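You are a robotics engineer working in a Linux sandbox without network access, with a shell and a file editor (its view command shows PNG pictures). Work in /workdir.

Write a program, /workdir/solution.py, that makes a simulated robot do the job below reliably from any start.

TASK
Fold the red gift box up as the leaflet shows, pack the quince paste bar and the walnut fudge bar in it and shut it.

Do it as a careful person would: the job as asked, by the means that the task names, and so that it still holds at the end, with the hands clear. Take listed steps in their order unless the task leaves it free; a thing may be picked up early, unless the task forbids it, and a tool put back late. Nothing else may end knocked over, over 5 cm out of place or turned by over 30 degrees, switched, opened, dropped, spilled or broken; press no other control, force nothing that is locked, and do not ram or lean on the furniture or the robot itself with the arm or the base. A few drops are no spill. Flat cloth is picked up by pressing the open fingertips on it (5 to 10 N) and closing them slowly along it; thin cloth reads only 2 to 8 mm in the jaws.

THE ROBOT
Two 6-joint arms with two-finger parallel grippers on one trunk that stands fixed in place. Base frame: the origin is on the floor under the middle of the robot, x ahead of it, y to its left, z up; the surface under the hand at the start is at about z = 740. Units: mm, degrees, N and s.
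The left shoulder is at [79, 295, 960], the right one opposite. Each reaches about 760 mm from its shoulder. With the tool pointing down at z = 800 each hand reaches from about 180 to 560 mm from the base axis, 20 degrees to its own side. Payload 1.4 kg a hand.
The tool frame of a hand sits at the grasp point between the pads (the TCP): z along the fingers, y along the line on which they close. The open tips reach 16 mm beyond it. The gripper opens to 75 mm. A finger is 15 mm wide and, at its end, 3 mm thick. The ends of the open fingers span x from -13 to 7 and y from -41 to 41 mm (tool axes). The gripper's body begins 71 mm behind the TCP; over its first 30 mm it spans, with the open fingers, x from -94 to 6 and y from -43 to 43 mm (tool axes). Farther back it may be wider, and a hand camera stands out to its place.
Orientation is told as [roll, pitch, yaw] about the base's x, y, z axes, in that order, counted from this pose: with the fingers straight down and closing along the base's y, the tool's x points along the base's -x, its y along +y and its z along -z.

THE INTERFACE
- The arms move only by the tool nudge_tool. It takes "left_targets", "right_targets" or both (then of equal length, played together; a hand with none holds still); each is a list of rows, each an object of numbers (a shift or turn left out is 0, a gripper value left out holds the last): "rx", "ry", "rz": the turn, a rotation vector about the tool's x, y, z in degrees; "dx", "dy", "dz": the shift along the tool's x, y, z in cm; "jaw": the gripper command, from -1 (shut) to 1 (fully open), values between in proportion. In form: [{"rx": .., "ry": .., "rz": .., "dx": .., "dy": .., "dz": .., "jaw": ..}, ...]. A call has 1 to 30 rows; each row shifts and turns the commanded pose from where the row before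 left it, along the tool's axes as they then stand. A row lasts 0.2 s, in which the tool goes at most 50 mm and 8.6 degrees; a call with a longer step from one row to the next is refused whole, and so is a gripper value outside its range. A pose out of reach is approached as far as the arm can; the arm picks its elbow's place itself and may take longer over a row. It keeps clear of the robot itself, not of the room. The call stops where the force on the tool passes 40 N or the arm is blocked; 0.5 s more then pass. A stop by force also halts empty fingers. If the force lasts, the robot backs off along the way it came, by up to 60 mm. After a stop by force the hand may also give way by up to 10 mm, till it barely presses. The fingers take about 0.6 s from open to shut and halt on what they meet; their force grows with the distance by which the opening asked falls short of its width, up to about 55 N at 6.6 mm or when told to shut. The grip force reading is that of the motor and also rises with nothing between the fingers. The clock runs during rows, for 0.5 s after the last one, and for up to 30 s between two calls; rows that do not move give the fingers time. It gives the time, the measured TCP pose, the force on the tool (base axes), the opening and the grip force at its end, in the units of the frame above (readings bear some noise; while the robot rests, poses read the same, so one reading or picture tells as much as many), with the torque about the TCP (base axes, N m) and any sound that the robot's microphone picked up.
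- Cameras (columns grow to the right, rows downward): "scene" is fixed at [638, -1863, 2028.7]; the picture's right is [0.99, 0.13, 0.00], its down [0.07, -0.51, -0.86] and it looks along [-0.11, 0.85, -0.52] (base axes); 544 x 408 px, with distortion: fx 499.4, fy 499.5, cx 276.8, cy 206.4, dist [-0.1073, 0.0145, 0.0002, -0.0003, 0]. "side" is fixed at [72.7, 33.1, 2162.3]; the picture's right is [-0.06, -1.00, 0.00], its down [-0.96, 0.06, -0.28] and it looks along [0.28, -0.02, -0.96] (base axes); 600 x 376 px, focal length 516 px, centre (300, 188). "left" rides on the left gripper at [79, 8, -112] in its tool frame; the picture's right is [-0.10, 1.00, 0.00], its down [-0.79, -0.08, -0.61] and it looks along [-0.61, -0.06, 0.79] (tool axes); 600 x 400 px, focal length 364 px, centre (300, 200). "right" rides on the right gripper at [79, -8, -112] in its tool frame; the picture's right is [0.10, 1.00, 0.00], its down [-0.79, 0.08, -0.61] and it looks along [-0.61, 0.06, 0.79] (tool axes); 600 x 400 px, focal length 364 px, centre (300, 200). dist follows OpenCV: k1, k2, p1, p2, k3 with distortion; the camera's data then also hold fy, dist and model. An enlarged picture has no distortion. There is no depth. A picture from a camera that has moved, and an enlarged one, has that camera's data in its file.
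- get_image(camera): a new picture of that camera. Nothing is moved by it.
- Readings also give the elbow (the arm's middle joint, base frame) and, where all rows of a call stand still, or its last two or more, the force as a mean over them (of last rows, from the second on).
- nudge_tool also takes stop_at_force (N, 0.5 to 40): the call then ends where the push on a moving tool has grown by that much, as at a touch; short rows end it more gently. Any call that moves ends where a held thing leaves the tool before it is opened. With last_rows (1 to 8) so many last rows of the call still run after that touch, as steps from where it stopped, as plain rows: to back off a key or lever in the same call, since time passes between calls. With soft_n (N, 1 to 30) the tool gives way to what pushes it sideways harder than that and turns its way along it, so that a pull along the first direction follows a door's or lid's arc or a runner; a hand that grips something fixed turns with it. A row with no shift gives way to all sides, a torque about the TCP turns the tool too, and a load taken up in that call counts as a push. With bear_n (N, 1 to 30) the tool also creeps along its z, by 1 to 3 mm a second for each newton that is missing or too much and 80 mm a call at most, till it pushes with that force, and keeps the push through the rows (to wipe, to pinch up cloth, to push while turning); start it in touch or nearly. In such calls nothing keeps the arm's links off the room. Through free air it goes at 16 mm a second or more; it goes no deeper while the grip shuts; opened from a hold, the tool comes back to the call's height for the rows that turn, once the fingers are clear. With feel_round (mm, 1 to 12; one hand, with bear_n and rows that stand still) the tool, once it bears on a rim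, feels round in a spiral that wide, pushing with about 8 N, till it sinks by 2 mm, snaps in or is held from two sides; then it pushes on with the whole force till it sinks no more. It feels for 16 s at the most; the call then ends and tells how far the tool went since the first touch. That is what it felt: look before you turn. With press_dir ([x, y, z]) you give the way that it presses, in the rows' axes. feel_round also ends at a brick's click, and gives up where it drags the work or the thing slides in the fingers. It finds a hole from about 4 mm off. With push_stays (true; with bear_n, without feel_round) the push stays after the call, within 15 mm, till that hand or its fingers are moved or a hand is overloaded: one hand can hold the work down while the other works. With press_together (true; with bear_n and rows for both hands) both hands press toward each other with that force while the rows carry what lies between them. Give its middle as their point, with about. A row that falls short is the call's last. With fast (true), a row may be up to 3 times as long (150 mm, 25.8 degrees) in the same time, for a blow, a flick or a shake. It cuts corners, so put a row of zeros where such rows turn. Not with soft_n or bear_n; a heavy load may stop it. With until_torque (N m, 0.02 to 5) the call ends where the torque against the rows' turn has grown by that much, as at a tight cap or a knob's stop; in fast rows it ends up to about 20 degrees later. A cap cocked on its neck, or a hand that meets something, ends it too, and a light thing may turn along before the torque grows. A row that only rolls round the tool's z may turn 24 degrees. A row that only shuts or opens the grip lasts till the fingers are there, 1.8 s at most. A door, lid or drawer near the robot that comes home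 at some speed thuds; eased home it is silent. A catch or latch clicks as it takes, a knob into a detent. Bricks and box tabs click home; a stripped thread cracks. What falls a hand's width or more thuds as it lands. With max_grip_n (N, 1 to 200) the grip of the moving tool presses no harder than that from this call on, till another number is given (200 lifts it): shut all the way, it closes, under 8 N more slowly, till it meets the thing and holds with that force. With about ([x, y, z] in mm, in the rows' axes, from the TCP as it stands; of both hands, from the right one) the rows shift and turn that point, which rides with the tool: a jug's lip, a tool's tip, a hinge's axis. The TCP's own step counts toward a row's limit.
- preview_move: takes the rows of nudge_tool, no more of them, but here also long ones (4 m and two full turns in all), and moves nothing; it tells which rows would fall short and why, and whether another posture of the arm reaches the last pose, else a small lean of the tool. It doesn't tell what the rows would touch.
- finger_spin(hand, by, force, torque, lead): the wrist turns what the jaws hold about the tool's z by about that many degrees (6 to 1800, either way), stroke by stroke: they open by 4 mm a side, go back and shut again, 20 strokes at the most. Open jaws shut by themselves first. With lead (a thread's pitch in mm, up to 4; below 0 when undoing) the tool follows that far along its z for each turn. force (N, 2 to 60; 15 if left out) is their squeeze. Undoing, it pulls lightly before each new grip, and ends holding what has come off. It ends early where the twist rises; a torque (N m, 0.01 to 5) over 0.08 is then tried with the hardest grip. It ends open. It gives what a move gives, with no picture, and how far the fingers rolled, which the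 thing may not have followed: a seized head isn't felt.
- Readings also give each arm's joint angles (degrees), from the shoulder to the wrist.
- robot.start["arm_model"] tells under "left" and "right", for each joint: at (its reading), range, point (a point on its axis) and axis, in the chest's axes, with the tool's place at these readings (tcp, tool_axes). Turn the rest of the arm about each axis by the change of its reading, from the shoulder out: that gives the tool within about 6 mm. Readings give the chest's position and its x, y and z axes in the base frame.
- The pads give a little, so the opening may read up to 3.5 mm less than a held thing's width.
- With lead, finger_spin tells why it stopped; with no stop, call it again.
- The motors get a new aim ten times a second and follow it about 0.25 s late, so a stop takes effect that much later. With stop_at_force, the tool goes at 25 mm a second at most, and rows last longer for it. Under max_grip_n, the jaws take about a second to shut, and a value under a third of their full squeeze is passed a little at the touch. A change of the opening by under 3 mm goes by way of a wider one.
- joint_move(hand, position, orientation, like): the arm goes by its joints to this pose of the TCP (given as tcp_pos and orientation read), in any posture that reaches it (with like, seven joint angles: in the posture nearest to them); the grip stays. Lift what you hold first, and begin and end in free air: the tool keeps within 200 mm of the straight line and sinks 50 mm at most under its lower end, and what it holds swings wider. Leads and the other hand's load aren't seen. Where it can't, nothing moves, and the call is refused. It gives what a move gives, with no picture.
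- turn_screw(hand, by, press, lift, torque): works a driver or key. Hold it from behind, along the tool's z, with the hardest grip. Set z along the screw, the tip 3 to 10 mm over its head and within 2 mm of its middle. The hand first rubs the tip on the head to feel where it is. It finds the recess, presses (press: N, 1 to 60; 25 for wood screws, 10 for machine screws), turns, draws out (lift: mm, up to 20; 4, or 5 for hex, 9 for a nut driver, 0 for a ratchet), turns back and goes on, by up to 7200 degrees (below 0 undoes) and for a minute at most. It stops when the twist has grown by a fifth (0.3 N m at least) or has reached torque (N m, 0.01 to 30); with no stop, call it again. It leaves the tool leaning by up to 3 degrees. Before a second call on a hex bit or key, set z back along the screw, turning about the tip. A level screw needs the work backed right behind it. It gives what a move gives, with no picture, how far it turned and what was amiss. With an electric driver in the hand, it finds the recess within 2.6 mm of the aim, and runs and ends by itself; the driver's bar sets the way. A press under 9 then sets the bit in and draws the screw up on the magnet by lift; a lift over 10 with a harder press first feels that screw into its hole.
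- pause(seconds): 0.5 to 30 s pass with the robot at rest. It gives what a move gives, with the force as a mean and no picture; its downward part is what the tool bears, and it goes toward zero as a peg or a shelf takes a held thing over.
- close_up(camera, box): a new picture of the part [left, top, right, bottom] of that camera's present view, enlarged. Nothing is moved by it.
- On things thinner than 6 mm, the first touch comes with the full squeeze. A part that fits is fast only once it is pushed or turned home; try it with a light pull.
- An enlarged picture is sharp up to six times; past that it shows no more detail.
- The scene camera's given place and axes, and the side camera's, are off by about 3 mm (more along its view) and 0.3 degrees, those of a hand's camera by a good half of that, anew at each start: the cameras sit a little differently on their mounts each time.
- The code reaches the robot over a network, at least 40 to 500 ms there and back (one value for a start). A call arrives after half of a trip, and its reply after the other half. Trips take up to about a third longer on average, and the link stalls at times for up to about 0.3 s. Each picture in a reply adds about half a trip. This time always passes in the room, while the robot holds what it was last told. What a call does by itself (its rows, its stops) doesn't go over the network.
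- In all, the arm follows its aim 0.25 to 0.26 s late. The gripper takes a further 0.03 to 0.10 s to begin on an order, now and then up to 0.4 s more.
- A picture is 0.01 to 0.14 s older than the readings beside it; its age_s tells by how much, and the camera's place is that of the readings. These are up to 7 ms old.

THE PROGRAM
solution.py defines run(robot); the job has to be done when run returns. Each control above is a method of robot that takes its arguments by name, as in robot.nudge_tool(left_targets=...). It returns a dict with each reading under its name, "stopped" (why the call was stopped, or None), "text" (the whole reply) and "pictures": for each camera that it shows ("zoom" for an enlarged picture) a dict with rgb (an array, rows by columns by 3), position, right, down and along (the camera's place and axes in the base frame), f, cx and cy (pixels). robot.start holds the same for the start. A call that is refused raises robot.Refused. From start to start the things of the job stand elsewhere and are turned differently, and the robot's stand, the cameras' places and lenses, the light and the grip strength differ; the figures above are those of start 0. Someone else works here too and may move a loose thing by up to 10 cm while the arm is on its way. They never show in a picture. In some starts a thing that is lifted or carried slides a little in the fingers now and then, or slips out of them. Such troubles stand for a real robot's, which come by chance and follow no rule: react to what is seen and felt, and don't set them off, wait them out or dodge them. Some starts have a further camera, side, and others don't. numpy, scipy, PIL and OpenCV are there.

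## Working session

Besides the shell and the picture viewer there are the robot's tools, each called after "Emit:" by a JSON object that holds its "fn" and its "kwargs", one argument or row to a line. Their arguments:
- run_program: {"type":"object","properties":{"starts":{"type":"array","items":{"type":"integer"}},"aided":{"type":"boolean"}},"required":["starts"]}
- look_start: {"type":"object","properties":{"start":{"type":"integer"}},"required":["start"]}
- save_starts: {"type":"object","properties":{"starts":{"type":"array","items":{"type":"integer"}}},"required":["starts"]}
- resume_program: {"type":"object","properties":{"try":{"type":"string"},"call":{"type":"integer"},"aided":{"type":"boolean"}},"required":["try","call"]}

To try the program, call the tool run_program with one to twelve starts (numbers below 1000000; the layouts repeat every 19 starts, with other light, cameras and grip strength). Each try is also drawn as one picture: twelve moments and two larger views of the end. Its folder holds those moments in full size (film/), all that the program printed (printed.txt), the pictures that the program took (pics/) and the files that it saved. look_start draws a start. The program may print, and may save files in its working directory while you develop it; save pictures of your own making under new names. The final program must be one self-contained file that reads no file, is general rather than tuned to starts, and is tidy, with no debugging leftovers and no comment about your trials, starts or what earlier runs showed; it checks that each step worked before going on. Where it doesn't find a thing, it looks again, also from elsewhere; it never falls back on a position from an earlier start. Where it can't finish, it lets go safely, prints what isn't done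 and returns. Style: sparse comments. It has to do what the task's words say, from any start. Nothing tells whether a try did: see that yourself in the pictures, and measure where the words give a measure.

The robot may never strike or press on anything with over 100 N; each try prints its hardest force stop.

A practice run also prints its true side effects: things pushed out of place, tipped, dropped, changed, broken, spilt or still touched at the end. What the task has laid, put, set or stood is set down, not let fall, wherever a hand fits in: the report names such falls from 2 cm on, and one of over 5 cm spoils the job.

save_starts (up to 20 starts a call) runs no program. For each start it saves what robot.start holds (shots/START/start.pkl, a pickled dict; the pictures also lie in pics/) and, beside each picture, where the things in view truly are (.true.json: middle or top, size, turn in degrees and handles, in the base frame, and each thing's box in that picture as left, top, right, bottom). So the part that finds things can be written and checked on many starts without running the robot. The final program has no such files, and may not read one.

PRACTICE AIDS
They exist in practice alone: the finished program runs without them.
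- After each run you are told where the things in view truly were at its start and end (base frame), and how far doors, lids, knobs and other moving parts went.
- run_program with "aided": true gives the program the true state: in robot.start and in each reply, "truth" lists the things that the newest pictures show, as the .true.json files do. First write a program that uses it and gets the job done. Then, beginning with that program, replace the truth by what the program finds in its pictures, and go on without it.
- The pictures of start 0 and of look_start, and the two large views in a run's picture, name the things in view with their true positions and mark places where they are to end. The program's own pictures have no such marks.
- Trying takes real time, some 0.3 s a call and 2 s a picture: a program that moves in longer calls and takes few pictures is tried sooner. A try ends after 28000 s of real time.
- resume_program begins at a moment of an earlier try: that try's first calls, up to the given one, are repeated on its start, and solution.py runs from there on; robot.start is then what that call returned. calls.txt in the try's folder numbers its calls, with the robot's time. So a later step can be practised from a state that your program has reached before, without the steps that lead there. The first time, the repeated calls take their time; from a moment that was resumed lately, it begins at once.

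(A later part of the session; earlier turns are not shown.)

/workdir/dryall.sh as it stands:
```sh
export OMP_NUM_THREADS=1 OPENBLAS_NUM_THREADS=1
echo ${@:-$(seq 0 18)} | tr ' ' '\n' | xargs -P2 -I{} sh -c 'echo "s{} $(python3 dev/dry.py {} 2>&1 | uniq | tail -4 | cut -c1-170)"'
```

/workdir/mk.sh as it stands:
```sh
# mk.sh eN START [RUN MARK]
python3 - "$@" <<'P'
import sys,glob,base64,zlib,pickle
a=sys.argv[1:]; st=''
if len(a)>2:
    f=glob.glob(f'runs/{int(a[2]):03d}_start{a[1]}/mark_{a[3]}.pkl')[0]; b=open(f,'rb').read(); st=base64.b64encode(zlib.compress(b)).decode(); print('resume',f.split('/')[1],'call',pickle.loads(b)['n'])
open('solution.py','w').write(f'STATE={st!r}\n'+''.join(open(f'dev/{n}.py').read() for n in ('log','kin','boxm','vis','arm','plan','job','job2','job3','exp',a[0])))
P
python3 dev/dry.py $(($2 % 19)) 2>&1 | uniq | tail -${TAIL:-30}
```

```bash
cd /workdir && cat dev/log.py dev/kin.py dev/boxm.py dev/plan.py dev/exp.py dev/e30.py
```

```text
import pickle as _pk, time as _time
class Logged:
    """dev only: records every call and reply"""
    def __init__(s, robot):
        s._r=robot; s.start=robot.start; s.Refused=robot.Refused; s.log=[('start',{},robot.start)]; s.t0=_time.time(); s.n=0; s.hook=lambda r:0
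    def __getattr__(s,name):
        f=getattr(s._r,name)
        def g(**k):
            s.n+=1
            r=f(**k); s.log.append((name,k,{a:b for a,b in r.items() if a!='pictures'})); s.hook(r); return r
        return g
    def save(s):
        _pk.dump(s.log,open('log.pkl','wb')); print('real time',round(_time.time()-s.t0,1),'calls',s.n)
import re
from contextlib import contextmanager, suppress
from copy import copy
from functools import cached_property, partial
from itertools import chain, product

import numpy as np
import cv2
from scipy.ndimage import map_coordinates
from scipy.optimize import least_squares
from scipy.spatial.transform import Rotation

DOWN = np.diag([-1.0, 1.0, -1.0])
REAL = [0, 1, 3, 4, 5, 6]


def vec(*a):
    return np.array(a, float)


def unit(v):
    v = np.asarray(v, float)
    return v / np.linalg.norm(v)


def expm(w):
    return cv2.Rodrigues(np.asarray(w, float))[0]


def logm(R):
    return Rotation.from_matrix(R).as_rotvec()


def turn(axis, deg):
    return expm(unit(axis) * np.radians(deg))


def from_rpy(rpy):
    return Rotation.from_euler('xyz', rpy, degrees=True).as_matrix() @ DOWN


def to_rpy(R):
    return Rotation.from_matrix(R @ DOWN).as_euler('xyz', degrees=True)


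class Chain:
    """Kinematics of one arm in the base frame; joint angles in radians."""

    def __init__(self, model, chest):
        self.q0 = np.radians(np.array(model['at'])[REAL])
        self.lo, self.hi = np.radians(np.array(model['range'])[REAL]).T
        self.points = np.array(model['point'])[REAL] + chest
        self.axes = [unit(a) for a in np.array(model['axis'])[REAL]]
        self.tcp = np.array(model['tcp']) + chest
        self.tool = Rotation.from_matrix(np.array(model['tool_axes']).T).as_matrix()

    def fk(self, q):
        R, t = np.eye(3), np.zeros(3)
        axes, points = [], []
        for a, c, d in zip(self.axes, self.points, q - self.q0):
            axes.append(R @ a)
            points.append(R @ c + t)
            E = expm(a * d)
            R, t = R @ E, t + R @ (c - E @ c)
        p = R @ self.tcp + t
        axes, points = np.array(axes), np.array(points)
        J = np.hstack([np.cross(axes, p - points), axes]).T
        return p, R @ self.tool, J, points

    def ik(self, p, R, q, clip=True):
        q = np.array(q, float)
        w = vec(1, 1, 1, 200, 200, 200)
        for _ in range(40):
            p1, R1, J, _ = self.fk(q)
            e = np.r_[p - p1, logm(R @ R1.T)] * w
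            if np.linalg.norm(e) < 0.01:
                break
            J = J * w[:, None]
            dq = np.linalg.solve(J.T @ J + 25 * np.eye(6), J.T @ e)
            q += dq * min(1, 0.5 / np.abs(dq).max())
            if clip:
                q = np.clip(q, self.lo, self.hi)
        return q, np.linalg.norm(e)


# The blank, in its own frame: u to the right, v towards the lid, w up from the table.
TABLE = 740.0
CARD = 2.6


def mirrored(half):
    return half + [(-u, v) for u, v in half[::-1]]


def blank_panels():
    """name: (parent, point on the crease, direction of the crease, outline)"""
    ear = [(84.9, 57.2), (131.6, 57.4), (135.3, 61.2), (135.3, 101.5), (110.3, 115.5), (84.9, 117.3)]
    wing = [(76.6, 122.5), (87.6, 124), (99.3, 129.5), (111, 138.8), (122.6, 151.8), (133.6, 167.1),
            (133.6, 198.1), (76.6, 217.9)]
    panels = {
        'base': (None, (0, 0), (1, 0), mirrored([(88.3, -54.1), (88.3, 54.1)])),
        'front': ('base', (0, -54.1), (-1, 0), mirrored(
            [(4, -109), (9.3, -112.8), (11, -119.2), (86, -119.2), (86, -54.1)])),
        'back': ('base', (0, 54.1), (1, 0), mirrored([(86, 54.1), (86, 120)])),
        'lid': ('back', (0, 118.8), (1, 0), mirrored([(77.8, 118.8), (77.8, 225.1)])),
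        'tuck': ('lid', (0, 223.9), (1, 0), mirrored(
            [(72.8, 223.9), (72.8, 261), (71.1, 269.6), (66.2, 276.9), (58.9, 281.8), (50.3, 283.5)])),
    }
    for s, n in ((1, 'R'), (-1, 'L')):
        for name, parent, at, outline in (
                ('fear', 'front', 84.9, [(u, -v) for u, v in ear[::-1]]),
                ('bear', 'back', 84.9, ear),
                ('wing', 'lid', 76.6, wing),
                ('outer', 'base', 88.3, [(88.3, -54.3), (99, -55.5), (154.6, -55.5), (154.6, 55.5), (99, 55.5), (88.3, 54.3)]),
                ('top', 'outer' + n, 153.4, [(153.4, -51.5), (160, -51.5), (160, 51.5), (153.4, 51.5)]),
                ('inner', 'top' + n, 160.0, [(160, -51.5), (223.7, -48.3), (223.7, 48.3), (160, 51.5)])):
            panels[name + n] = (parent, (s * at, 0), (0, -s), [(s * u, v) for u, v in outline[::s]])
    return panels


PANELS = blank_panels()
CREASES = list(PANELS)[1:]


def panel_poses(folds):
    """Turn and shift of each panel from the flat blank, for fold angles in degrees."""
    poses = {}
    for name, (parent, at, axis, _) in PANELS.items():
        R, t = poses[parent] if parent else (np.eye(3), np.zeros(3))
        angle = folds.get(name, 0)
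        if angle:
            c, E = vec(*at, CARD / 2), turn((*axis, 0), angle)
            R, t = R @ E, t + R @ (c - E @ c)
        poses[name] = R, t
    return poses


def blank_chart():
    """The number of the panel at each square millimetre of the flat blank."""
    chart = np.full((600, 600), -1)
    for i, panel in enumerate(PANELS.values()):
        chart[cv2.fillPoly(np.zeros(chart.shape, np.uint8), [np.int32(np.round(panel[3])) + 300], 1) > 0] = i
    return chart


def panel_at(points):
    u, v = np.moveaxis(np.clip(points[..., :2] + 300.5, 0, 599).astype(int), -1, 0)
    return CHART[v, u]


def rim_samples(step=4.0):
    """Points round each panel at half the card's thickness: the point, the outward normal, the panel, whether it is a cut."""
    names, rows = list(PANELS), []
    for i, (name, (parent, _, _, outline)) in enumerate(PANELS.items()):
        for a, b in zip(outline, outline[1:] + outline[:1]):
            a, b = vec(*a, CARD / 2), vec(*b, CARD / 2)
            count, out = int(round(np.linalg.norm(b - a) / step)), np.cross(unit(b - a), (0, 0, 1))
            for p in (a + (b - a) * (k + 0.5) / count for k in range(count)):
                j = panel_at(p + 2 * out)
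                rows.append((p, out, i, j < 0 or (names[j] != parent and PANELS[names[j]][0] != name)))
    return map(np.array, zip(*rows))


CHART = blank_chart()
RIM, RIM_OUT, RIM_PANEL, RIM_CUT = rim_samples()
CORNERS = [np.array([(u, v, w) for u, v in panel[3] for w in (0, CARD)]) for panel in PANELS.values()]


# Nooks of the blank's outline in pairs; a fingertip in each cages the blank.
NOOKS = [((145, -65), (-145, 65)), ((145, -65), (-113, 127)), ((145, -65), (-87, 226)), ((113, 127), (-113, 127))]
OUTLINE = RIM[RIM_CUT][::3]


def wrapped(angle):
    return (angle + 180) % 360 - 180


def apart(a, b):
    return (np.linalg.norm(a[:, None, :3] - b[None, :, :3], axis=2) - a[:, None, 3] - b[None, :, 3]).min()


def slid(box, goal, s):
    return box.but(x=box['x'] + (goal['x'] - box['x']) * s, y=box['y'] + (goal['y'] - box['y']) * s,
                   yaw=box['yaw'] + wrapped(goal['yaw'] - box['yaw']) * s)


def remaining(box, goal):
    return np.linalg.norm(box.t - goal.t) + 3 * abs(wrapped(box['yaw'] - goal['yaw']))


def plan_slide(arms, box, goal, near, far):
    """The nooks for the two arms, and the place nearest to the goal that they can bring the blank to."""
    pairs = [[(s * u, v) for u, v in pair[::k]] for pair in NOOKS for s in (1, -1) for k in (1, -1)]
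    turn_by = wrapped(goal['yaw'] - box['yaw'])
    ends = [Box(goal['x'] + dx, goal['y'] + dy, box['yaw'] + turn_by * s)
            for s in (1, 0.85, 0.7, 0.55, 0.4, 0.2, 0) for dx in (0, -30, 30) for dy in (0, -40, 40, -80, 80)]
    for end in sorted(ends, key=lambda end: remaining(end, goal)):
        way = [slid(box, end, s) for s in np.linspace(0, 1, 7)]
        if max((OUTLINE @ b.R[0]).max() + b['x'] for b in way) > far:
            continue
        options = []
        for pair in pairs:
            spots = np.array([[b.at(*nook) for nook in pair] for b in way])
            reach = max(arm.distance(p) for row in spots for arm, p in zip(arms, row))
            if spots[..., 0].min() > max(near, 265) and reach < 565 and (spots[:, 0, 1] - spots[:, 1, 1]).min() > 60:
                options.append((max(reach, 470) - 0.2 * np.linalg.norm(spots[0, 0] - spots[0, 1]), pair, spots))
        for _, pair, spots in sorted(options, key=lambda option: option[0]):
            if all(apart(*(arm.balls(arm.solve(step.p, step.R)[0]) for arm, p in zip(arms, row)
                           for step in [Step(p, arm.easy(p))])) > 20 for row in spots[::2]):
                return pair, end
    return None, None


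np.set_printoptions(precision=1,suppress=True,linewidth=170)
SHORT={'front wall':'front','back wall':'back','lid':'lid','tuck flap':'tuck'}
for _s,_n in (('left','L'),('right','R')):
    for _a,_b in (('front ear','fear'),('back ear','bear'),('lid wing','wing'),('outer wall','outer'),('wall top','top'),('inner wall','inner')): SHORT[_s+' '+_a]=_b+_n
def truth(r):
    out={}
    for t in r.get('truth',[]):
        if t['name']=='red gift box': out['box']=(t['centre'],t['yaw'],t['tilt'])
        elif 'now' in t: out[SHORT[t['name'][13:]]]=t['now']
        elif 'bar' in t['name']: out[t['name']]=(t['centre'],t['yaw'])
    return out
def run(robot):
    robot=Logged(robot)
    try: go(robot)
    except Failed as e: print('== NOT DONE',e)
    finally:
        robot.save(); _pk.dump(SEEN,open('seen.pkl','wb'))
DRY=False; SEEN=[]
def dbg(a,q,m): b=a.balls(q); return f' miss {m:.0f} q {np.degrees(q).round()} low {(b[:,2]-b[:,3]).min()-TABLE:.0f}'
def lean_note(a,step,lean): print('== lean',a.name,lean,step.at.round())
def _freeze(v):
    if isinstance(v,Box): return ('Box',type(v).__name__,v.state)
    if isinstance(v,dict): return {k:_freeze(x) for k,x in v.items()}
    return v
def _thaw(v):
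    if isinstance(v,tuple) and v and isinstance(v[0],str) and v[0]=='Box': return globals()[v[1]](**v[2])
    if isinstance(v,dict): return {k:_thaw(x) for k,x in v.items()}
    return v
class X(Job):
    """experiment helper"""
    def __init__(s,robot):
        s.robot=robot; s.T={}; s.live=set(); s.fresh=set()
        if STATE:
            import base64,zlib
            d=_pk.loads(zlib.decompress(base64.b64decode(STATE))); now=robot.start
            for c in d['start']['pictures'].values(): c['rgb']=np.zeros((8,8,3),'u1')
            robot.start=d['start']; Job.__init__(s,robot); s.T=d['T']; robot.n=d['n']; s.__dict__.update(_thaw(d['extra']))
            for a in s.rig.arms:
                a.rest_at(d[a.name]['aim']); a.__dict__.update(d[a.name])
            s.upd(now)
            if s.box is None: s.box=s.real
        else: Job.__init__(s,robot); s.upd(robot.start)
        s.L,s.R=s.arms; globals()['JOB']=s; robot.hook=s.upd
    def mark(s,name):
        extra=_freeze({k:v for k,v in s.__dict__.items() if k not in('robot','rig','arms','L','R','T','live','views')})
        st={k:v for k,v in s.robot.start.items() if k not in('truth','pictures','text')}
        st['pictures']={c:{k:v for k,v in p.items() if k!='rgb'} for c,p in s.robot.start['pictures'].items()}
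        d=dict(start=st,T=s.T,n=s.robot.n,extra=extra,**{a.name:{k:getattr(a,k) for k in('cal','side','jaw','aim','sent','q','want','trim','push','tip','width')} for a in s.rig.arms})
        _pk.dump(d,open(f'mark_{name}.pkl','wb')); print('MARK',name,s.robot.n,'t',s.rig.last.get('time_s'),'real',round(_time.time()-s.robot.t0))
    def stages(s):
        L=Job.stages(s)
        return [t for t in L if t[0] not in s.past]
    def prepare(s):
        if STATE:
            if not s.pinned and s.box['outerR']>80: s.see(LID)
            return
        if not DRY:
            Job.prepare(s); print('cal',s.box.state,s.T.get('box'),[a.cal.round(1).tolist() for a in s.rig.arms]); print({n:(b.t,round(b['yaw']),round(b['shade'],2),s.T.get(n)) for n,b in s.bars.items()}); return
        s.box=s.real
        for n in BARS: s.bars[n]=Box(*s.T[n][0][:2],s.T[n][1]) if n in s.T else None
        for a in s.arms: s.rig.jump(a,vec(330,a.sign*300,930),DOWN)
        for a in s.arms:
            for *w,d in SURVEY:
                try: s.rig.swing({a:survey_step(a,s.box.at(0,20),w,d)})
                except Failed as e: print('== survey',a.name,w,e)
            s.rig.swing({a:a.parked()})
        n=len(list(s.sweep()))
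        if n<10: print('== sweep',n)
        s.set_places()
    def achieve(s,task,done,act,creases):
        s.mark(task.replace('the ','').replace(' ','_')); Job.achieve(s,task,done,act,creases); s.past=s.past+[task]
    past=[]; inside=0
    def seen(s,fit,names):
        b=fit.box; T=s.T; d=''
        if 'box' in T: d='d %.0f %.0f %.1f'%(b['x']-T['box'][0][0],b['y']-T['box'][0][1],wrapped(b['yaw']-T['box'][1]))
        print('see',s.robot.n,'sh %.2f/%d'%(fit.share,fit.close),'at %.0f %.0f %.0f'%(b['x'],b['y'],b['yaw']),d,' '.join(f"{n}={b[n]:.0f}"+(f"({b[n]-T[n]:+.0f})" if n in s.fresh else '') for n in names))
    def eyes(s,az):
        s.fresh=set(); V=Job.eyes(s,az); s.keep('box',V,s.names); return V
    def glanced(s,fit,box,score):
        s.keep('glance',fit.views,()); print('glance',s.robot.n,'%.0f'%remaining(box,s.box),'gain %.0f of %.0f'%(score-fit.score(s.box,False),score))
    def glance(s,*arms):
        if not DRY: Job.glance(s,*arms)
    def is_packed(s,level):
        if DRY: return s.bars[BARS[level]] is not None and s.bars[BARS[level]]['front']>60
        return Job.is_packed(s,level)
    def upd(s,r):
        t=truth(r); s.T.update(t)
        if t: s.prev=s.live; s.live=set(t); s.fresh=getattr(s,'fresh',set())|s.live
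    def note(s,tag,*arms):
        for a in arms: s.st(a,tag)
    def keep(s,kind,views,names):
        if not DRY: SEEN.append(dict(kind=kind,n=s.robot.n,names=names,box=s.box.state if s.box else None,bars=_freeze(s.bars),T=dict(s.T),fresh=set(s.fresh),pinned=s.pinned,
            hands={a.name:(*a.pose(),a.width,a.q) for a in s.arms},cal={a.name:a.cal for a in s.arms},views=[dict(rgb=v.rgb,f=v.f,c=v.c,p=v.p,R=v.R,arm=v.arm.name,q=v.q,side=v.side) for v in views]))
    def see(s,names):
        s.names=names
        if DRY: s.eyes(120)
        else: Job.see(s,names)
    def see_bar(s,arm,name):
        if DRY: return 0
        look=s.rig.look
        def spy(a): v=look(a); s.keep('bar',[v],name); return v
        s.rig.look=spy
        try: d=Job.see_bar(s,arm,name)
        finally: del s.rig.look
        b=s.bars[name]; print('bar',s.robot.n,name[:6],'moved %.0f at %.0f %.0f %.0f'%(d,b['x'],b['y'],b['yaw']),s.T.get(name)); return d
    @property
    def real(s):
        c,y,_=s.T['box']; return Box(c[0],c[1],y,**{k:v for k,v in s.T.items() if k in PANELS})
    def mv(s,a,steps,speed=120,tag=None,**k):
        s.rig.move({a:steps},speed,**k)
        if tag is not None: s.st(a,tag)
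    def st(s,a,tag=''):
        b=s.real if 'box' in s.T else s.box; tip=b.local(a.point()); g=a.step(); w=np.degrees(logm(g.R@a.pose()[1].T))@b.R
        snd=[l for l in s.rig.last.get('text','').split('\n') if 'heard' in l]
        i=lambda v:'(%d %d %d)'%tuple(np.round(v))
        print(tag,a.name[0],s.robot.n,'tip',i(tip),'err',i(b.local(g.at)-tip),'F',i(a.force@b.R),'w%.1f'%a.width,'|',s.state(),*snd)
    def state(s):
        if 'box' not in s.T: return ''
        return ' '.join(f'{k}={v:.{int(abs(v)<3)}f}' for k,v in s.T.items() if k in PANELS and abs(v)>0.45 and k in s.live)+' box %d,%d,%d %d %d'%(*s.T['box'][0],*s.T['box'][1:])
def go(robot):
    X(robot).work()
```

```bash
cd /workdir && cat dev/arm.py
```

```text
PLAY = np.radians([0.2, 0.0, 0.0, 0.12, 0.18, 0.18])
LAG = vec(0.1, 0.1, 0.1, 0.6, 0.6, 0.6)
STIFF = vec(80, 80, 80, 40, 10, 10) * 1000
TIP = vec(0, 0, 16)
UP = vec(0, 0, 1)
MIDDLE = vec(400, 0, TABLE)
HAND = np.array([(x, y, -82, 12) for x in (-83, -44, -5) for y in (-32, 0, 32)]
                + [(-44.5, 0, z, 31) for z in (-105, -135, -170)]
                + [(79, 0, -112, 20), (40, 0, -118, 9), (5, 0, -124, 9)], float)


FINGER = np.array([(x, y, z) for z, back, thick in ((16.5, -7, 3), (-25, -40, 18), (-52, -90, 32), (-75, -94, 32))
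                   for x in (7, back) for y in (0, thick)], float)
BODY = np.array(list(product((-94, 12), (-60, 60), (-64, -110))), float)
BALL = np.array([unit(d) for d in product((-1, 0, 1), repeat=3) if any(d)])


class Failed(Exception):
    pass


class Step:
    """A pose of a hand, told by a working point on it (`tip`, tool axes), and the force to exert there."""

    def __init__(self, at, R, push=(0, 0, 0), jaw=None, tip=TIP, speed=None):
        self.at, self.R, self.push, self.jaw, self.tip, self.speed = at, R, vec(*push), jaw, vec(*tip), speed
        self.p = at - R @ self.tip

    def but(self, shift=(0, 0, 0), **changes):
        same = dict(at=self.at + shift, R=self.R, push=self.push, jaw=self.jaw, tip=self.tip, speed=self.speed)
        return Step(**{**same, **changes})


def hand(camera, pitch=0.0, roll=0.0):
    """Fingers down with the camera at that azimuth; the body then leans to the tool's y (roll) and x (pitch)."""
    return turn((0, 0, 1), camera - 180) @ DOWN @ turn((1, 0, 0), roll) @ turn((0, 1, 0), -pitch)


class Frame:
    """Axes that lie in the box's plane. They may be mirrored, so that one routine serves both sides."""

    def __init__(self, box, first=(1, 0), second=(0, 1), origin=(0, 0)):
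        self.R, self.t = box.R @ np.c_[(*first, 0), (*second, 0), UP], box.at(*origin)
        self.flip = vec(1, round(np.linalg.det(self.R)), 1)

    def moved(self, origin, axis=(0, 0, 1), angle=0.0):
        new = copy(self)
        new.R, new.t = self.R @ turn(axis, angle), self.at(*origin)
        return new

    def at(self, *xyz):
        return self.R @ vec(*xyz) + self.t

    def local(self, p):
        return (p - self.t) @ self.R

    def __call__(self, at, R, push=(0, 0, 0), jaw=None, tip=TIP, speed=None):
        return Step(self.at(*at), self.R @ R * self.flip, self.R @ vec(*push), jaw, self.flip * tip, speed)

    def under(self, x, radius, angle, R, inward=0.0, normal=0.0, **more):
        """A step on the outside of a panel that is raised by `angle` about the first axis."""
        c, s = np.cos(np.radians(angle)), np.sin(np.radians(angle))
        out, n = vec(0, -c, s), vec(0, s, c)
        return self(vec(x, 0, CARD / 2) + radius * out - CARD / 2 * n, R, normal * n - inward * out, **more)


class Arm:
    """One arm: its calibration, and the command that leads it through the joints' friction."""

    def __init__(self, name, start):
        self.name, self.sign = name, 1 if name == 'left' else -1
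        self.chain = Chain(start['arm_model'][name], vec(*start['chest position']))
        self.cal = np.zeros(18)
        self.band = np.radians([0.25, 1.15, 1.1, 1.2, 0.9, 0.8])
        self.jaw = 1.0
        self.read(start)
        self.sent = p, R = self.chain.fk(self.q)[:2]
        self.rest_at(self.q)
        view = View(start['pictures'][name])
        self.mount = R.T @ (view.p - p), R.T @ view.R

    def rest_at(self, q):
        self.aim, self.want, self.side, self.trim = q, q, np.zeros(6), np.zeros(6)
        self.push, self.tip = np.zeros(3), TIP

    def read(self, reply):
        n = self.name
        q = np.radians(np.array(reply[n + '_joint angles'])[REAL])
        self.q = self.chain.ik(vec(*reply[n + '_tcp_pos']), from_rpy(reply[n + '_orientation']), q, False)[0]
        self.force = vec(*reply[n + '_wrist_force'])
        self.width = reply[n + '_width']

    def true(self, q, side=0.0, cal=None):
        cal = self.cal if cal is None else cal
        p, R = self.chain.fk(q + np.radians(cal[:6]) - PLAY * side)[:2]
        E = expm(np.radians(cal[9:12]))
        return E @ (p - MIDDLE) + MIDDLE + cal[6:9], E @ R

    def pose(self):
        return self.true(self.q, self.side)

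    def point(self):
        p, R = self.pose()
        return p + R @ self.tip

    def step(self):
        """Where the arm is meant to be now."""
        p, R = self.true(self.aim)
        return Step(p + R @ self.tip, R, self.push, self.jaw, self.tip)

    def jacobian(self):
        _, R, J, _ = self.chain.fk(self.aim)
        return np.vstack([J[:3] + np.cross(J[3:].T, R @ self.tip).T, J[3:]])

    def camera(self, q, side=0.0, cal=None):
        cal = self.cal if cal is None else cal
        p, R = self.true(q, side, cal)
        return p + R @ (self.mount[0] + cal[12:15]), R @ self.mount[1] @ expm(np.radians(cal[15:]))

    def parked(self):
        return Step(vec(330, 320 * self.sign, 980), hand(180, 25))

    def peer(self, at, distance, azimuth, pitch):
        """The pose from which the camera sees `at` between the open fingers."""
        R = hand(azimuth, pitch)
        ray = R @ self.mount[1] @ unit((0, -0.16, 1))
        return Step(at - distance * ray - R @ self.mount[0], R, jaw=1, tip=(0, 0, 0))

    def eye_on(self, at, distance):
        """The same with a straight wrist, from the side of the shoulder."""
        x, y, _ = self.chain.points[0] - at
        return self.peer(at, distance, np.degrees(np.arctan2(y, x)), np.clip((self.distance(at) - 400) / 9, -8, 30))

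    def joints(self, p, R, near):
        E, off = expm(np.radians(self.cal[9:12])), np.radians(self.cal[:6])
        q = self.chain.ik(E.T @ (p - MIDDLE - self.cal[6:9]) + MIDDLE, E.T @ R, near + off, False)
        return q[0] - off, q[1]

    def solve(self, p, R):
        """Joints for a true pose, elbow up, whatever the present posture."""
        q = self.joints(p, R, np.radians([25, 30, 95, 45, 90, 0]))[0]
        q[5] = (q[5] + np.pi) % (2 * np.pi) - np.pi
        return self.joints(p, R, q)

    def distance(self, p):
        return np.linalg.norm((p - self.chain.points[0])[:2])

    def easy(self, p):
        """The orientation with a straight wrist at p, leaning outward only as far as the reach demands."""
        x, y, _ = self.chain.points[0] - p
        return hand(np.degrees(np.arctan2(y, x)), np.clip((self.distance(p) - 450) * 0.27, 0, 35))

    def balls(self, q):
        """Spheres (x, y, z, radius) round the hand without its fingertips, its camera and the forearm."""
        p, R = self.true(q)
        points = self.chain.fk(q)[3]
        points = points + (p + R @ vec(-44.5, 0, -131) - points[5])
        out = [np.c_[p + HAND[:, :3] @ R.T, HAND[:, 3]], np.r_[points[4], 42], np.r_[points[3], 42]]
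        out += [np.r_[points[3] + (points[2] - points[3]) * s, 40] for s in (0.2, 0.4, 0.6, 0.8, 1)]
        return np.vstack(out)

    def solids(self):
        """The hand and the forearm as they stand now, in convex parts."""
        p, R = self.pose()
        parts = [(FINGER + (0, self.width / 2, 0)) * (1, s, 1) for s in (1, -1)] + [BODY]
        return [p + part @ R.T for part in parts] + [ball[:3] + (ball[3] + 5) * BALL for ball in self.balls(self.q)]

    def room(self, q):
        return np.degrees(np.minimum(q - self.chain.lo, self.chain.hi - q).min())

    def fits(self, q, margin=0):
        """Whether these joints keep within their limits, the elbow bent and the arm off the table and the robot's platform."""
        x, _, z, radius = self.balls(q).T
        to_trunk = np.hypot(np.maximum(x - 180, 0), np.maximum(np.abs(z - 865) - 40, 0))
        return self.room(q) >= 0 and q[2] > 0.45 and (z - radius).min() >= TABLE and (to_trunk - radius).min() >= margin

    def reach(self, step, near=None):
        """Joints for a step. Where they don't fit, the hand leans a little to or from the shoulder."""
        axis = np.cross(step.at - self.chain.points[0], UP)
        for lean in sorted(range(-8, 15, 2), key=abs):
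            R = turn(axis, lean) @ step.R
            p = step.at - R @ step.tip
            q, miss = self.solve(p, R) if near is None else self.joints(p, R, near)
            if miss < 1 and self.fits(q):
                if lean: lean_note(self, step, lean)
                return q
        raise Failed('the %s hand cannot reach %s' % (self.name, step.at.round()) + dbg(self, q, miss))

    def level_way(self, goal):
        """Steps along the straight line in the joints' space, but all at the goal's height."""
        end = self.reach(goal)
        poses = [self.true(self.aim + (end - self.aim) * s) for s in np.linspace(0, 1, 6)[1:]]
        return [Step(vec(*(p + R @ goal.tip)[:2], goal.at[2]), R, tip=goal.tip) for p, R in poses]

    def comfort(self, steps):
        """The least room, in degrees, that the joints keep to their limits at these steps."""
        return min(self.room(q) - 10 * miss - 90 * (not self.fits(q)) for step in steps for q, miss in [self.solve(step.p, step.R)])

    def command(self, q):
        """The next command, which takes the joints to q and bends their springs for the wanted push."""
        lead, self.aim = LAG * (q - self.aim), q
        want = q + self.trim
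        self.side, self.want = np.clip(self.side + (want - self.want) / np.radians(0.25), -1, 1), want
        bend = self.jacobian()[:3].T @ self.push / STIFF
        qc = np.clip(want + bend + (self.band + PLAY) * self.side + lead, self.chain.lo + 0.01, self.chain.hi - 0.01)
        return *self.chain.fk(qc)[:2], self.jaw

    def row(self, p, R, jaw):
        p0, R0 = self.sent
        d, w = R0.T @ (p - p0), logm(R0.T @ R)
        k = min(1, 48 / max(np.linalg.norm(d), 1e-9), 0.147 / max(np.linalg.norm(w), 1e-9))
        self.sent = p0 + R0 @ d * k, R0 @ expm(w * k)
        values = np.r_[d * k / 10, np.degrees(w * k), jaw]
        return dict(zip(('dx', 'dy', 'dz', 'rx', 'ry', 'rz', 'jaw'), map(float, values)))


class Rig:
    def __init__(self, robot):
        self.robot = robot
        self.left, self.right = Arm('left', robot.start), Arm('right', robot.start)
        self.arms = self.left, self.right
        self.last, self.heard = robot.start, ''

    def order(self, control, **arguments):
        try:
            reply = self.last = control(**arguments)
        except self.robot.Refused as why:
            self.stand()
            raise Failed(str(why))
        for arm in self.arms:
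            arm.read(reply)
        return reply

    def jump(self, arm, p, R):
        q = arm.joints(p, R, arm.q)[0]
        p, R = arm.chain.fk(q)[:2]
        self.order(self.robot.joint_move, hand=arm.name, position=p.tolist(), orientation=to_rpy(R).tolist())
        arm.sent = p, R
        arm.rest_at(q)

    def play(self, commands, **options):
        """Sends the commands. Card that gives way in the jaws stops a call, which is then taken up again."""
        while count := min(30, len(next(iter(commands.values())))):
            rows = {arm.name + '_targets': [arm.row(*c) for c in track[:count]] for arm, track in commands.items()}
            reply = self.order(self.robot.nudge_tool, **rows, **options)
            self.heard += ' '.join(re.findall('heard:.*', reply['text']))
            why = reply['stopped'] or ''
            if 'left the tool' in why:
                done = int(re.search(r'row (\d+)', why)[1])
                left = len(next(iter(commands.values()))) - done
                commands = {arm: (commands[arm][done - 1:] if arm in commands else [(*arm.sent, arm.jaw)] * (left + 1))
                            for arm in self.arms}
                commands = {arm: track[:1] + track for arm, track in commands.items()}
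                for arm in self.arms:
                    arm.sent = arm.chain.fk(arm.q)[:2]
            elif why or 'out of reach' in reply['text']:
                self.stand()
                raise Failed(why or re.search('.*out of reach.*', reply['text'])[0])
            else:
                commands = {arm: track[count:] for arm, track in commands.items()}

    def stand(self):
        for arm in self.arms:
            arm.sent = arm.chain.fk(arm.q)[:2]
            arm.rest_at(arm.q)

    def move(self, paths, speed=120.0, rest=1, trimmed=False, **options):
        """Leads each arm through its list of steps; the lists are played together."""
        now, tracks = {arm: (arm.step(), arm.aim) for arm in paths}, {arm: [] for arm in paths}
        for goals in zip(*paths.values()):
            n, legs = 1, []
            for arm, goal in zip(paths, goals):
                here, pace = now[arm][0], goal.speed or speed
                start, twist = here.p + here.R @ goal.tip, logm(here.R.T @ goal.R)
                goal = goal.but(jaw=here.jaw) if goal.jaw is None else goal
                legs.append((arm, here, goal, start, twist))
                n = max(n, np.linalg.norm(goal.at - start) / (0.2 * pace), np.linalg.norm(goal.push - here.push) / 5,
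                        np.degrees(np.linalg.norm(twist)) / min(6.5, 0.15 * pace), 1.5 * abs(goal.jaw - here.jaw))
            n = int(np.ceil(n - 0.05))
            for arm, here, goal, start, twist in legs:
                q = now[arm][1]
                for s in np.arange(1, n + 1) / n:
                    q = arm.reach(Step(start + (goal.at - start) * s, here.R @ expm(twist * s), tip=goal.tip), q)
                    jaw = here.jaw + (goal.jaw - here.jaw) * (s - 1 / n)
                    tracks[arm].append((q, here.push + (goal.push - here.push) * s, jaw, goal.tip))
                now[arm] = goal, q
        rows = {arm: [] for arm in paths}
        for arm, track in tracks.items():
            last, q = now[arm]
            for q, arm.push, arm.jaw, arm.tip in track + [(q, last.push, last.jaw, last.tip)] * rest:
                arm.trim = arm.trim * (1 if trimmed else 0.7)
                rows[arm].append(arm.command(q))
        self.play(rows, **options)

    def settle(self, arms, within=1.0, tries=2, loose=None, gain=0.9):
        """Trims the commands until the working points are where they are meant to be, except along `loose`."""
        for _ in range(tries):
            rows = {}
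            for arm in arms:
                goal = arm.step()
                e, w = goal.at - arm.point(), logm(goal.R @ arm.pose()[1].T)
                if loose is not None:
                    e = e - loose * (e @ loose)
                if np.linalg.norm(e) > within or np.linalg.norm(w) > 0.025 * within:
                    arm.trim = arm.trim + gain * np.linalg.solve(arm.jacobian(), np.r_[e, w])
                    rows[arm] = [arm.command(arm.aim) for _ in range(2)]
            if not rows:
                break
            self.play(rows)

    def swing(self, goals, speed=250.0, rest=1):
        """Takes the arms through free air to these steps, straight in the joints' space."""
        ends = {arm: arm.reach(goal) for arm, goal in goals.items()}
        n = 1
        for arm, q in ends.items():
            poses = [arm.true(arm.aim + (q - arm.aim) * s) for s in np.linspace(0, 1, 11)]
            for a, b in zip(poses, poses[1:]):
                n = max(n, 10 * np.linalg.norm(b[0] - a[0]) / (0.18 * speed), 10 * np.degrees(np.linalg.norm(logm(a[1].T @ b[1]))) / 7.5)
            arm.push, arm.trim, arm.tip = np.zeros(3), np.zeros(6), goals[arm].tip
            if goals[arm].jaw is not None:
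                arm.jaw = goals[arm].jaw
        steps = np.linspace(0, 1, int(np.ceil(n)) + 1)[1:].tolist() + [1] * rest
        self.play({arm: [arm.command(q0 + (q - q0) * s) for q0 in [arm.aim] for s in steps] for arm, q in ends.items()})

    def pause(self, seconds):
        self.order(self.robot.pause, seconds=seconds)

    def solids(self):
        return self.left.solids() + self.right.solids()

    def overview(self):
        return View(self.robot.get_image(camera='scene')['pictures']['scene'])

    def look(self, arm):
        view = View(self.robot.get_image(camera=arm.name)['pictures'][arm.name])
        R = view.R @ arm.mount[1].T
        view.arm, view.side = arm, arm.side.copy()
        view.q = arm.chain.ik(view.p - R @ arm.mount[0], R, arm.q, False)[0]
        view.p, view.R = arm.camera(view.q, view.side)
        view.cover(self.solids())
        return view


CAL_SPREAD = vec(3, 3, 3, 4, 3, 3, 12, 12, 12, 1, 1, 1, 1.7, 1.7, 1.7, 0.2, 0.2, 0.2)


def sight(view, box):
    """The camera's pose in the flat blank's frame, from the blank's outline; None if it isn't seen well."""
    fit = Fit([view], climb(lambda box: view.agreement(box, None, False), box, 16, 3, 0.5)[0])
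    fit.refine(dict(x=40, y=40, yaw=10), (25, 5), (40, 30, 20, 12, 8, 5, 3, 3))
    if fit.close >= 110 and fit.share > 0.7:
        return fit.box.local(view.p + fit.shifts[0, :3]), fit.box.R.T @ expm(np.radians(fit.shifts[0, 3:])) @ view.R


def calibrate(sights, box, spread=(30, 30, 3)):
    """Fits both arms' errors and the blank's place to the sights. Returns the blank and each sight's miss."""
    arms = list(dict.fromkeys(view.arm for view, _ in sights))

    def unpack(x):
        return (box.but(**{n: box[n] + d * s for n, d, s in zip(('x', 'y', 'yaw'), x, spread)}),
                dict(zip(arms, x[3:].reshape(-1, 18) * CAL_SPREAD)))

    def errors(x):
        model, cals = unpack(x)
        out = []
        for view, (p, R) in sights:
            p1, R1 = view.arm.camera(view.q, view.side, cals[view.arm])
            p2, R2 = model.at(*p), model.R @ R
            out.append(np.r_[p1 - p2 + (R1 - R2)[:, 2] * 160, np.degrees(logm(R1 @ R2.T)) * 4])
        return np.r_[np.ravel(out), 0.7 * x]

    fit = least_squares(errors, np.zeros(3 + 18 * len(arms)))
    box, cals = unpack(fit.x)
    for arm in arms:
        arm.cal = cals[arm]
    return box, np.linalg.norm(fit.fun[:6 * len(sights)].reshape(-1, 6), axis=1)


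SURVEY = [(65, 90, 35, 380), (15, 75, -70, 290), (50, 112, 70, 290), (55, 66, -60, 290), (15, 103, 0, 270), (52, 66, 45, 290)]


def survey_step(arm, at, wrist, distance):
    """A pose with the given wrist angles that has `at` near the middle of the picture, well off the table and the trunk."""
    def miss(q):
        p, R = arm.camera(np.r_[q, np.radians(wrist)])
        return p + R[:, 2] * distance - at - (ahead, 0, 0)
    for ahead, distance in sorted(product(range(0, 161, 40), range(distance, 450, 15)), key=sum):
        q = np.r_[least_squares(miss, np.radians([25, 20, 100])).x, np.radians(wrist)]
        p, R = arm.true(q)
        if p[2] > TABLE + 85 and p[0] > 215 and arm.camera(q)[0][0] > 110 and arm.fits(q, 25):
            return Step(p, R, jaw=1, tip=(0, 0, 0))
    raise Failed('no pose to look from')
```

```bash
cd /workdir && cat dev/vis.py; sh mk.sh e30 0
```

```text
class Box:
    """Where a thing lies on the table and, for the box, how far each crease is folded."""

    def __init__(self, x, y, yaw, **folds):
        self.state = dict(x=x, y=y, yaw=yaw, **folds)
        self.R, self.t = turn((0, 0, 1), yaw), vec(x, y, TABLE)

    def __getitem__(self, name):
        return self.state.get(name, 0.0)

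    def but(self, **changes):
        return Box(**{**self.state, **changes})

    def at(self, u, v, w=0.0):
        return self.R @ vec(u, v, w) + self.t

    def local(self, p):
        return (p - self.t) @ self.R

    @cached_property
    def panels(self):
        return {name: (self.R @ R, self.R @ t + self.t) for name, (R, t) in panel_poses(self.state).items()}

    @cached_property
    def stacked(self):
        return tuple(map(np.array, zip(*self.panels.values())))

    def on_rim(self, points, which=slice(None)):
        """Takes points beside the rim's samples from the flat blank into the base frame."""
        R, t = (a[RIM_PANEL[which]] for a in self.stacked)
        return np.einsum('nij,nj->ni', R, points) + t


class View:
    """A picture without distortion and its camera's pose."""

    def __init__(self, picture):
        self.f, self.c = picture['f'], vec(picture['cx'], picture['cy'])
        self.rgb = picture['rgb']
        if 'dist' in picture:
            K = np.array([[self.f, 0, self.c[0] - 0.5], [0, picture['fy'], self.c[1] - 0.5], [0, 0, 1]])
            self.rgb = cv2.undistort(self.rgb, K, np.array(picture['dist'], float))
        self.p = vec(*picture['position'])
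        self.R = Rotation.from_matrix(np.c_[picture['right'], picture['down'], picture['along']]).as_matrix()
        self.smooth = cv2.GaussianBlur(self.rgb.astype(np.float32), (0, 0), 0.8)
        r, g, b = np.moveaxis(self.smooth, 2, 0)
        self.excess = r - np.maximum(g, b)
        self.red = self.excess / (r + 15)
        self.kraft = cv2.morphologyEx((g - b) / (r + 20), cv2.MORPH_TOPHAT, np.ones((7, 7)))
        self.slope = np.gradient(np.log(r + 15))[::-1]
        self.cover([])

    def cover(self, solids):
        """Marks where these convex solids hide the table."""
        solids = [solid for solid in solids if ((solid - self.p) @ self.R[:, 2]).min() > 15]
        self.hidden = cv2.dilate(self.outline(solids), np.ones((9, 9)))
        self.evidence = np.where(self.red > 0.42, 1, self.hidden - np.float32(1)).astype(np.float32)

    @cached_property
    def wrapper(self):
        """How deep an orange or brown each pixel is, beside the table's colour; 0 if it is neither."""
        r, g, b = np.moveaxis(self.smooth / (np.median(self.smooth[(self.hidden == 0) & (self.red < 0.42)], axis=0) + 1), 2, 0)
        depth = (r - b) / (r + 0.1)
        return depth * ((depth > 0.2) & (g - b > 0.27 * (r - b)) & (g > 0.38 * r) & (self.hidden == 0))

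    def project(self, X, shift=None):
        p, R = self.p, self.R
        if shift is not None:
            p, R = p + shift[:3], expm(np.radians(shift[3:])) @ R
        d = (X - p) @ R
        return self.f * d[..., :2] / np.maximum(d[..., 2:], 5.0) + self.c

    def sample(self, image, x, outside=np.nan):
        return map_coordinates(image, [x[..., 1] - 0.5, x[..., 0] - 0.5], order=1, cval=outside)

    def outline(self, solids, shift=None):
        mask = np.zeros(self.red.shape, np.uint8)
        for solid in solids:
            corners = np.int32(np.clip(self.project(solid, shift) - 0.5, -2e4, 2e4) * 8)
            cv2.fillConvexPoly(mask, cv2.convexHull(corners), 1, shift=3)
        return mask

    def silhouette(self, box, shift=None):
        return self.outline([corners @ R.T + t for corners, R, t in zip(CORNERS, *box.stacked)], shift)

    def rims(self, box, shift):
        """The rim's samples in sight: their numbers, pixels and outward normals, and whether a cut shows its brown core there."""
        P, (R, t) = box.on_rim(RIM), box.stacked
        eye = (self.p - t)[:, None] @ R
        ray = (P - t[:, None]) @ R - eye
        s = (CARD / 2 - eye[..., 2]) / (ray[..., 2] + 1e-9)
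        behind = (panel_at(eye + s[..., None] * ray) == np.arange(len(R))[:, None]) & (s > 0) & (s < 0.99)
        x = self.project(P, shift)
        i = np.flatnonzero(~behind.any(0) & (self.sample(self.hidden, x, 1) == 0))
        out, ahead = (box.on_rim(RIM[i] + d, i) for d in (RIM_OUT[i], np.cross(RIM_OUT[i], (0, 0, 1))))
        n = (self.project(ahead, shift) - x[i])[:, ::-1] * (-1, 1)
        n *= (np.sign(((self.project(out, shift) - x[i]) * n).sum(1)) / (np.linalg.norm(n, axis=1) + 1e-9))[:, None]
        facing = ((out - P[i]) * (self.p - P[i])).sum(1) / np.linalg.norm(self.p - P[i], axis=1)
        return i, x[i], n, RIM_CUT[i] & (facing > 0.4)

    def agreement(self, box, shift, edges):
        """How well the box covers the red, and, if asked, how well its rims lie on edges; in square pixels."""
        score = float((self.evidence * self.silhouette(box, shift)).sum())
        if edges:
            _, x, n, core = self.rims(box, shift)
            line = x + vec(-2, 0, 2)[:, None, None] * n
            step = np.abs(sum(self.sample(slope, line, 0) * across for slope, across in zip(self.slope, n.T))).max(0)
            ridge = self.sample(self.kraft, line[:, core], 0).max(0)
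            score += 10 * (np.minimum(step / 0.06, 1) - 0.4).sum() + 25 * (np.minimum(ridge / 0.09, 1) - 0.5).sum()
        return score

    def matches(self, box, shift, reach):
        """Pairs rim points with the nearest brown ridge or, on the outline, the nearest end of the red.

        Returns their numbers, points, normals and partners, and how many were sought."""
        i, x, n, core = self.rims(box, shift)
        up = self.project(box.on_rim(RIM[i] + vec(0, 0, CARD / 2), i), shift) - x
        face = np.sign((up * n).sum(1))[:, None]
        mask = self.silhouette(box, shift)
        border = np.all([self.sample(mask, x + face * up + d * n, 1) == 0 for d in (2.5, 5)], 0)
        core &= reach < 10
        steps = np.arange(-reach - 4, reach + 4.01, 0.5)
        line = x[:, None] + steps[:, None] * n[:, None]
        red, kraft, hidden = (self.sample(image, line, outside) for image, outside in ((self.red, np.nan), (self.kraft, 0), (self.hidden, 1)))
        ends = (red[:, 7:-8] > 0.42) & (red[:, 8:-7] <= 0.42) & (red[:, 15:] < 0.33) & (hidden[:, 15:] == 0)
        ridges = (kraft[:, 7:-8] > 0.05) & (kraft[:, 7:-8] >= kraft[:, 6:-9]) & (kraft[:, 7:-8] > kraft[:, 8:-7])
        core &= ridges.any(1) | ~border
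        hits = np.where(core[:, None], ridges, ends & border[:, None])
        j = np.flatnonzero(hits.any(1))
        k = np.where(hits[j], np.abs(steps[7:-8]), 1e9).argmin(1) + 7
        window = steps[k, None] + np.arange(-2, 3.1, 0.5)
        fall = np.maximum(-np.diff(self.sample(self.excess, x[j, None] + window[..., None] * n[j, None], 0)), 1e-6) ** 2
        offset = np.where(core[j], steps[k], (fall * (window[:, 1:] - 0.25)).sum(1) / fall.sum(1))
        P = RIM[i] + face * ~core[:, None] * vec(0, 0, CARD / 2)
        return i[j], P[j], n[j], x[j] + offset[:, None] * n[j], (core | border).sum()


def climb(score, thing, step, finest, turning):
    """Slides and turns a thing, in ever finer steps, to where it scores best."""
    best = score(thing)
    while step > finest:
        tries = [thing.but(**{name: thing[name] + s * step * k}) for name, k in (('x', 1), ('y', 1), ('yaw', turning)) for s in (1, -1)]
        scores = [score(other) for other in tries]
        if max(scores) > best:
            best, thing = max(scores), tries[np.argmax(scores)]
        else:
            step /= 2
    return thing, best


class Fit:
    """The box as some views show it, and the small shifts of their cameras."""

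    def __init__(self, views, box):
        self.views, self.box, self.shifts = views, box, np.zeros((len(views), 6))
        self.close, self.share = 0, 0.0

    def score(self, box, edges=True):
        return sum(view.agreement(box, shift, edges) for view, shift in zip(self.views, self.shifts))

    def scan(self, name, angles):
        """Takes the crease's best angle; it has to be clearly better to be far from the present one."""
        now = self.box[name]
        self.box = max((self.box.but(**{name: angle}) for angle in [now, *angles]),
                       key=lambda box: self.score(box) - min(120, 6 * abs(box[name] - now)))

    def refine(self, free, slack, reaches):
        """Fits the `free` values (name: spread) and each camera's pose (spread `slack`) to the edges."""
        start, names = self.box, list(free)
        spread = np.r_[list(free.values()), np.repeat(np.array(slack * len(self.views), float), 3)]
        x = np.r_[np.zeros(len(names)), self.shifts.ravel()] / spread

        def unpack(x):
            x = x * spread
            return start.but(**{n: start[n] + d for n, d in zip(names, x)}), x[len(names):].reshape(-1, 6)

        def errors(x):
            box, shifts = unpack(x)
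            return np.concatenate([((view.project(box.on_rim(P, i), shift) - to) * n).sum(1)
                                   for view, shift, (i, P, n, to, _) in zip(self.views, shifts, found)])
        for reach in reaches:
            found = [view.matches(self.box, shift, reach) for view, shift in zip(self.views, self.shifts)]
            for _ in range(3):
                e = errors(x)
                J = np.array([errors(x + d) - e for d in np.eye(len(x)) * 1e-4]).T * 1e4
                w = 0.3 / (max(reach / 5, 0.7) ** 2 + e ** 2)
                x = x - np.linalg.solve(J.T @ (J * w[:, None]) + np.eye(len(x)), J.T @ (w * e) + x)
            self.box, self.shifts = unpack(x)
        self.close = (np.abs(errors(x)) < 1.5).sum()
        self.share = self.close / max(sum(match[-1] for match in found), 60)


SIDE_STATES = (0, 0, 0), (43, 5, 5), (51, 54, 59), (90, 52, 63), (90, 80, 100)


def follow_box(views, box, names):
    """Finds the box near its expected state; the named creases may have any angle."""
    starts = [box]
    for n in 'LR':
        if 'inner' + n in names:
            starts = [box.but(**dict(zip(('outer' + n, 'top' + n, 'inner' + n), state))) for state in SIDE_STATES]
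    fits = [Fit(views, start) for start in starts]
    place = {'x': 20, 'y': 20, 'yaw': 10}
    for fit in fits:
        fit.box = climb(lambda box: fit.score(box, False), fit.box, 24, 2, 0.5)[0]
        fit.refine(place, (1.5, 0.3), (8, 5))
    fit = max(fits, key=lambda fit: fit.score(fit.box))
    for offset in 0, 2:
        for name in names:
            if 'inner' not in name:
                fit.scan(name, np.arange(-20, 125, 4) + offset)
        fit.refine({**place, **{name: 6 if name in names else 1.5 for name in CREASES}}, (1.5, 0.3), (8, 5, 3))
        if fit.share > 0.8:
            break
    return fit


def hunt_box(views, box):
    """The box's rough place when it is far from where it was."""
    fit = Fit(views, box)
    starts = [box.but(x=box['x'] + dx, y=box['y'] + dy, yaw=box['yaw'] + by)
              for dx, dy, by in product((-100, 0, 100), (-130, 0, 130), (-45, 0, 45))]
    return max((climb(lambda box: fit.score(box, False), start, 32, 5, 0.5) for start in starts), key=lambda result: result[1])[0]


def table_grid(around, span, step, height):
    x, y = np.meshgrid(*[np.arange(-span, span + 1, step)] * 2)
    return np.dstack([around[0] + x, around[1] + y, np.full_like(x, TABLE + height)])


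def search_blank(views):
    """The flat blank's rough place, by template, and the share of it that shows red."""
    grid = table_grid((600, 0), 680, 4.0, CARD)
    seen = [view.sample(view.evidence, view.project(grid), 0) for view in views]
    score = np.float32(np.max(seen, 0) + 0.3 * np.minimum(np.min(seen, 0), 0) * (np.max(seen, 0) <= 0))
    best = 0.0, None
    for yaw in range(-180, 180, 5):
        shape = np.zeros((161, 161), np.float32)
        for panel in PANELS.values():
            outline = np.array(panel[3]) @ turn((0, 0, 1), yaw)[:2, :2].T
            cv2.fillPoly(shape, [np.int32(np.round(outline / 4 + 80))], 1)
        kernel = 2 * shape - cv2.dilate(shape, np.ones((9, 9)))
        _, top, _, (i, j) = cv2.minMaxLoc(cv2.filter2D(score, -1, kernel, borderType=cv2.BORDER_CONSTANT))
        top /= np.abs(kernel).sum()
        if top > best[0]:
            best = top, Box(*grid[j, i, :2], yaw)
    return best[1], best[0]


BAR = np.array(list(product((-45, 45), (-26, 26), (0, 19))), float)


def match_bars(views, around, span, height):
    """How well a wrapper round a label fits each spot at that height; the spots, the scores and the yaws."""
    grid = table_grid(around, span + 60, 3.0, height)
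    seen = np.mean([view.sample(cv2.blur(np.float32(2.0 * (view.wrapper > 0) - 1 + view.hidden), (3, 3)), view.project(grid), 0) for view in views], 0)
    scores = []
    for yaw in range(0, 180, 12):
        u, v, _ = np.abs(np.moveaxis(table_grid((0, 0), 75, 3.0, 0) @ turn(UP, yaw), 2, 0))
        label, top, near, far = ((u < a) & (v < b) for a, b in ((25, 14), (44, 25), (52, 33), (64, 45)))
        parts = (top & ((u > 32) | (v > 20)), 0.5), (label, -0.2), (far & ~near, -0.3)
        kernel = np.float32(sum(part * weight / part.sum() for part, weight in parts))
        scores.append(cv2.filter2D(np.float32(seen), -1, kernel, borderType=cv2.BORDER_CONSTANT))
    return grid, np.max(scores, 0), 12 * np.argmax(scores, 0)


def fit_bar(view, bar):
    """Slides and turns a bar till it covers the wrapper near it best. Returns it and how well they overlap."""
    def overlap(bar):
        mask = view.outline([BAR @ bar.R.T + bar.t]) > view.hidden
        return (mask & region).sum() / ((mask | region).sum() + 1)
    for margin in 1.3, 1.12:
        part = view.outline([BAR * (margin, margin, 1) @ bar.R.T + bar.t]) * view.wrapper
        # A bright wrapper tints its own shadow.
        part = cv2.morphologyEx(np.uint8(part > 0.55 * (part ** 2).sum() / (part.sum() + 1)), cv2.MORPH_OPEN, np.ones((2, 2)))
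        if not part.any():
            return bar, 0.0
        region = cv2.fillConvexPoly(part, cv2.convexHull(cv2.findNonZero(part)), 1) > view.hidden
        bar, score = climb(overlap, bar, 4, 0.4, 1.0)
    return bar, score


def search_bars(view, around, span):
    """The bars on the table within `span` of a point, the clearest first, each with its wrapper's shade."""
    grid, scores, yaws = match_bars([view], around, span, 19)
    found = []
    while scores.max() > 0.55 and len(found) < 4:
        _, _, _, (i, j) = cv2.minMaxLoc(scores)
        bar, overlap = fit_bar(view, Box(*grid[j, i, :2], yaws[j, i]))
        if overlap > 0.8:
            face, label = (view.outline([BAR[1::2] * (k, k, 1) @ bar.R.T + bar.t]) > 0 for k in (1, 0.5))
            found.append(bar.but(shade=np.median(view.smooth[face & (view.wrapper > 0), 0]) / np.percentile(view.smooth[label, 0], 75)))
        cv2.circle(scores, (i, j), 25, 0, -1)
    return found


def count_bars(views, box):
    """The number of bars in the box, by the height at which both views agree on the top one."""
    scores = [match_bars(views, box.t, 0, CARD + 19 * n)[1].max() for n in (1, 2)]
    return int(np.argmax([0.4] + scores))
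== lean left 2 [ 295.  330. 1005.]
== lean right 2 [ 295. -330. 1005.]
== lean left 2 [ 295.  170. 1005.]
== lean right 2 [ 295. -170. 1005.]
sim time 668.2000000000075
```

```bash
cd /workdir && sh dryall.sh 9 11 1 2 6 7 8 14 | grep -v "lean" ; cp -r dev bak/dev_ctx16a
```

```text
sim time 670.3000000000081
sim time 691.5000000000119
sim time 657.7000000000058
sim time 704.200000000014
sim time 664.1000000000071
sim time 677.1000000000091
sim time 646.1000000000035
sim time 699.3000000000134
```

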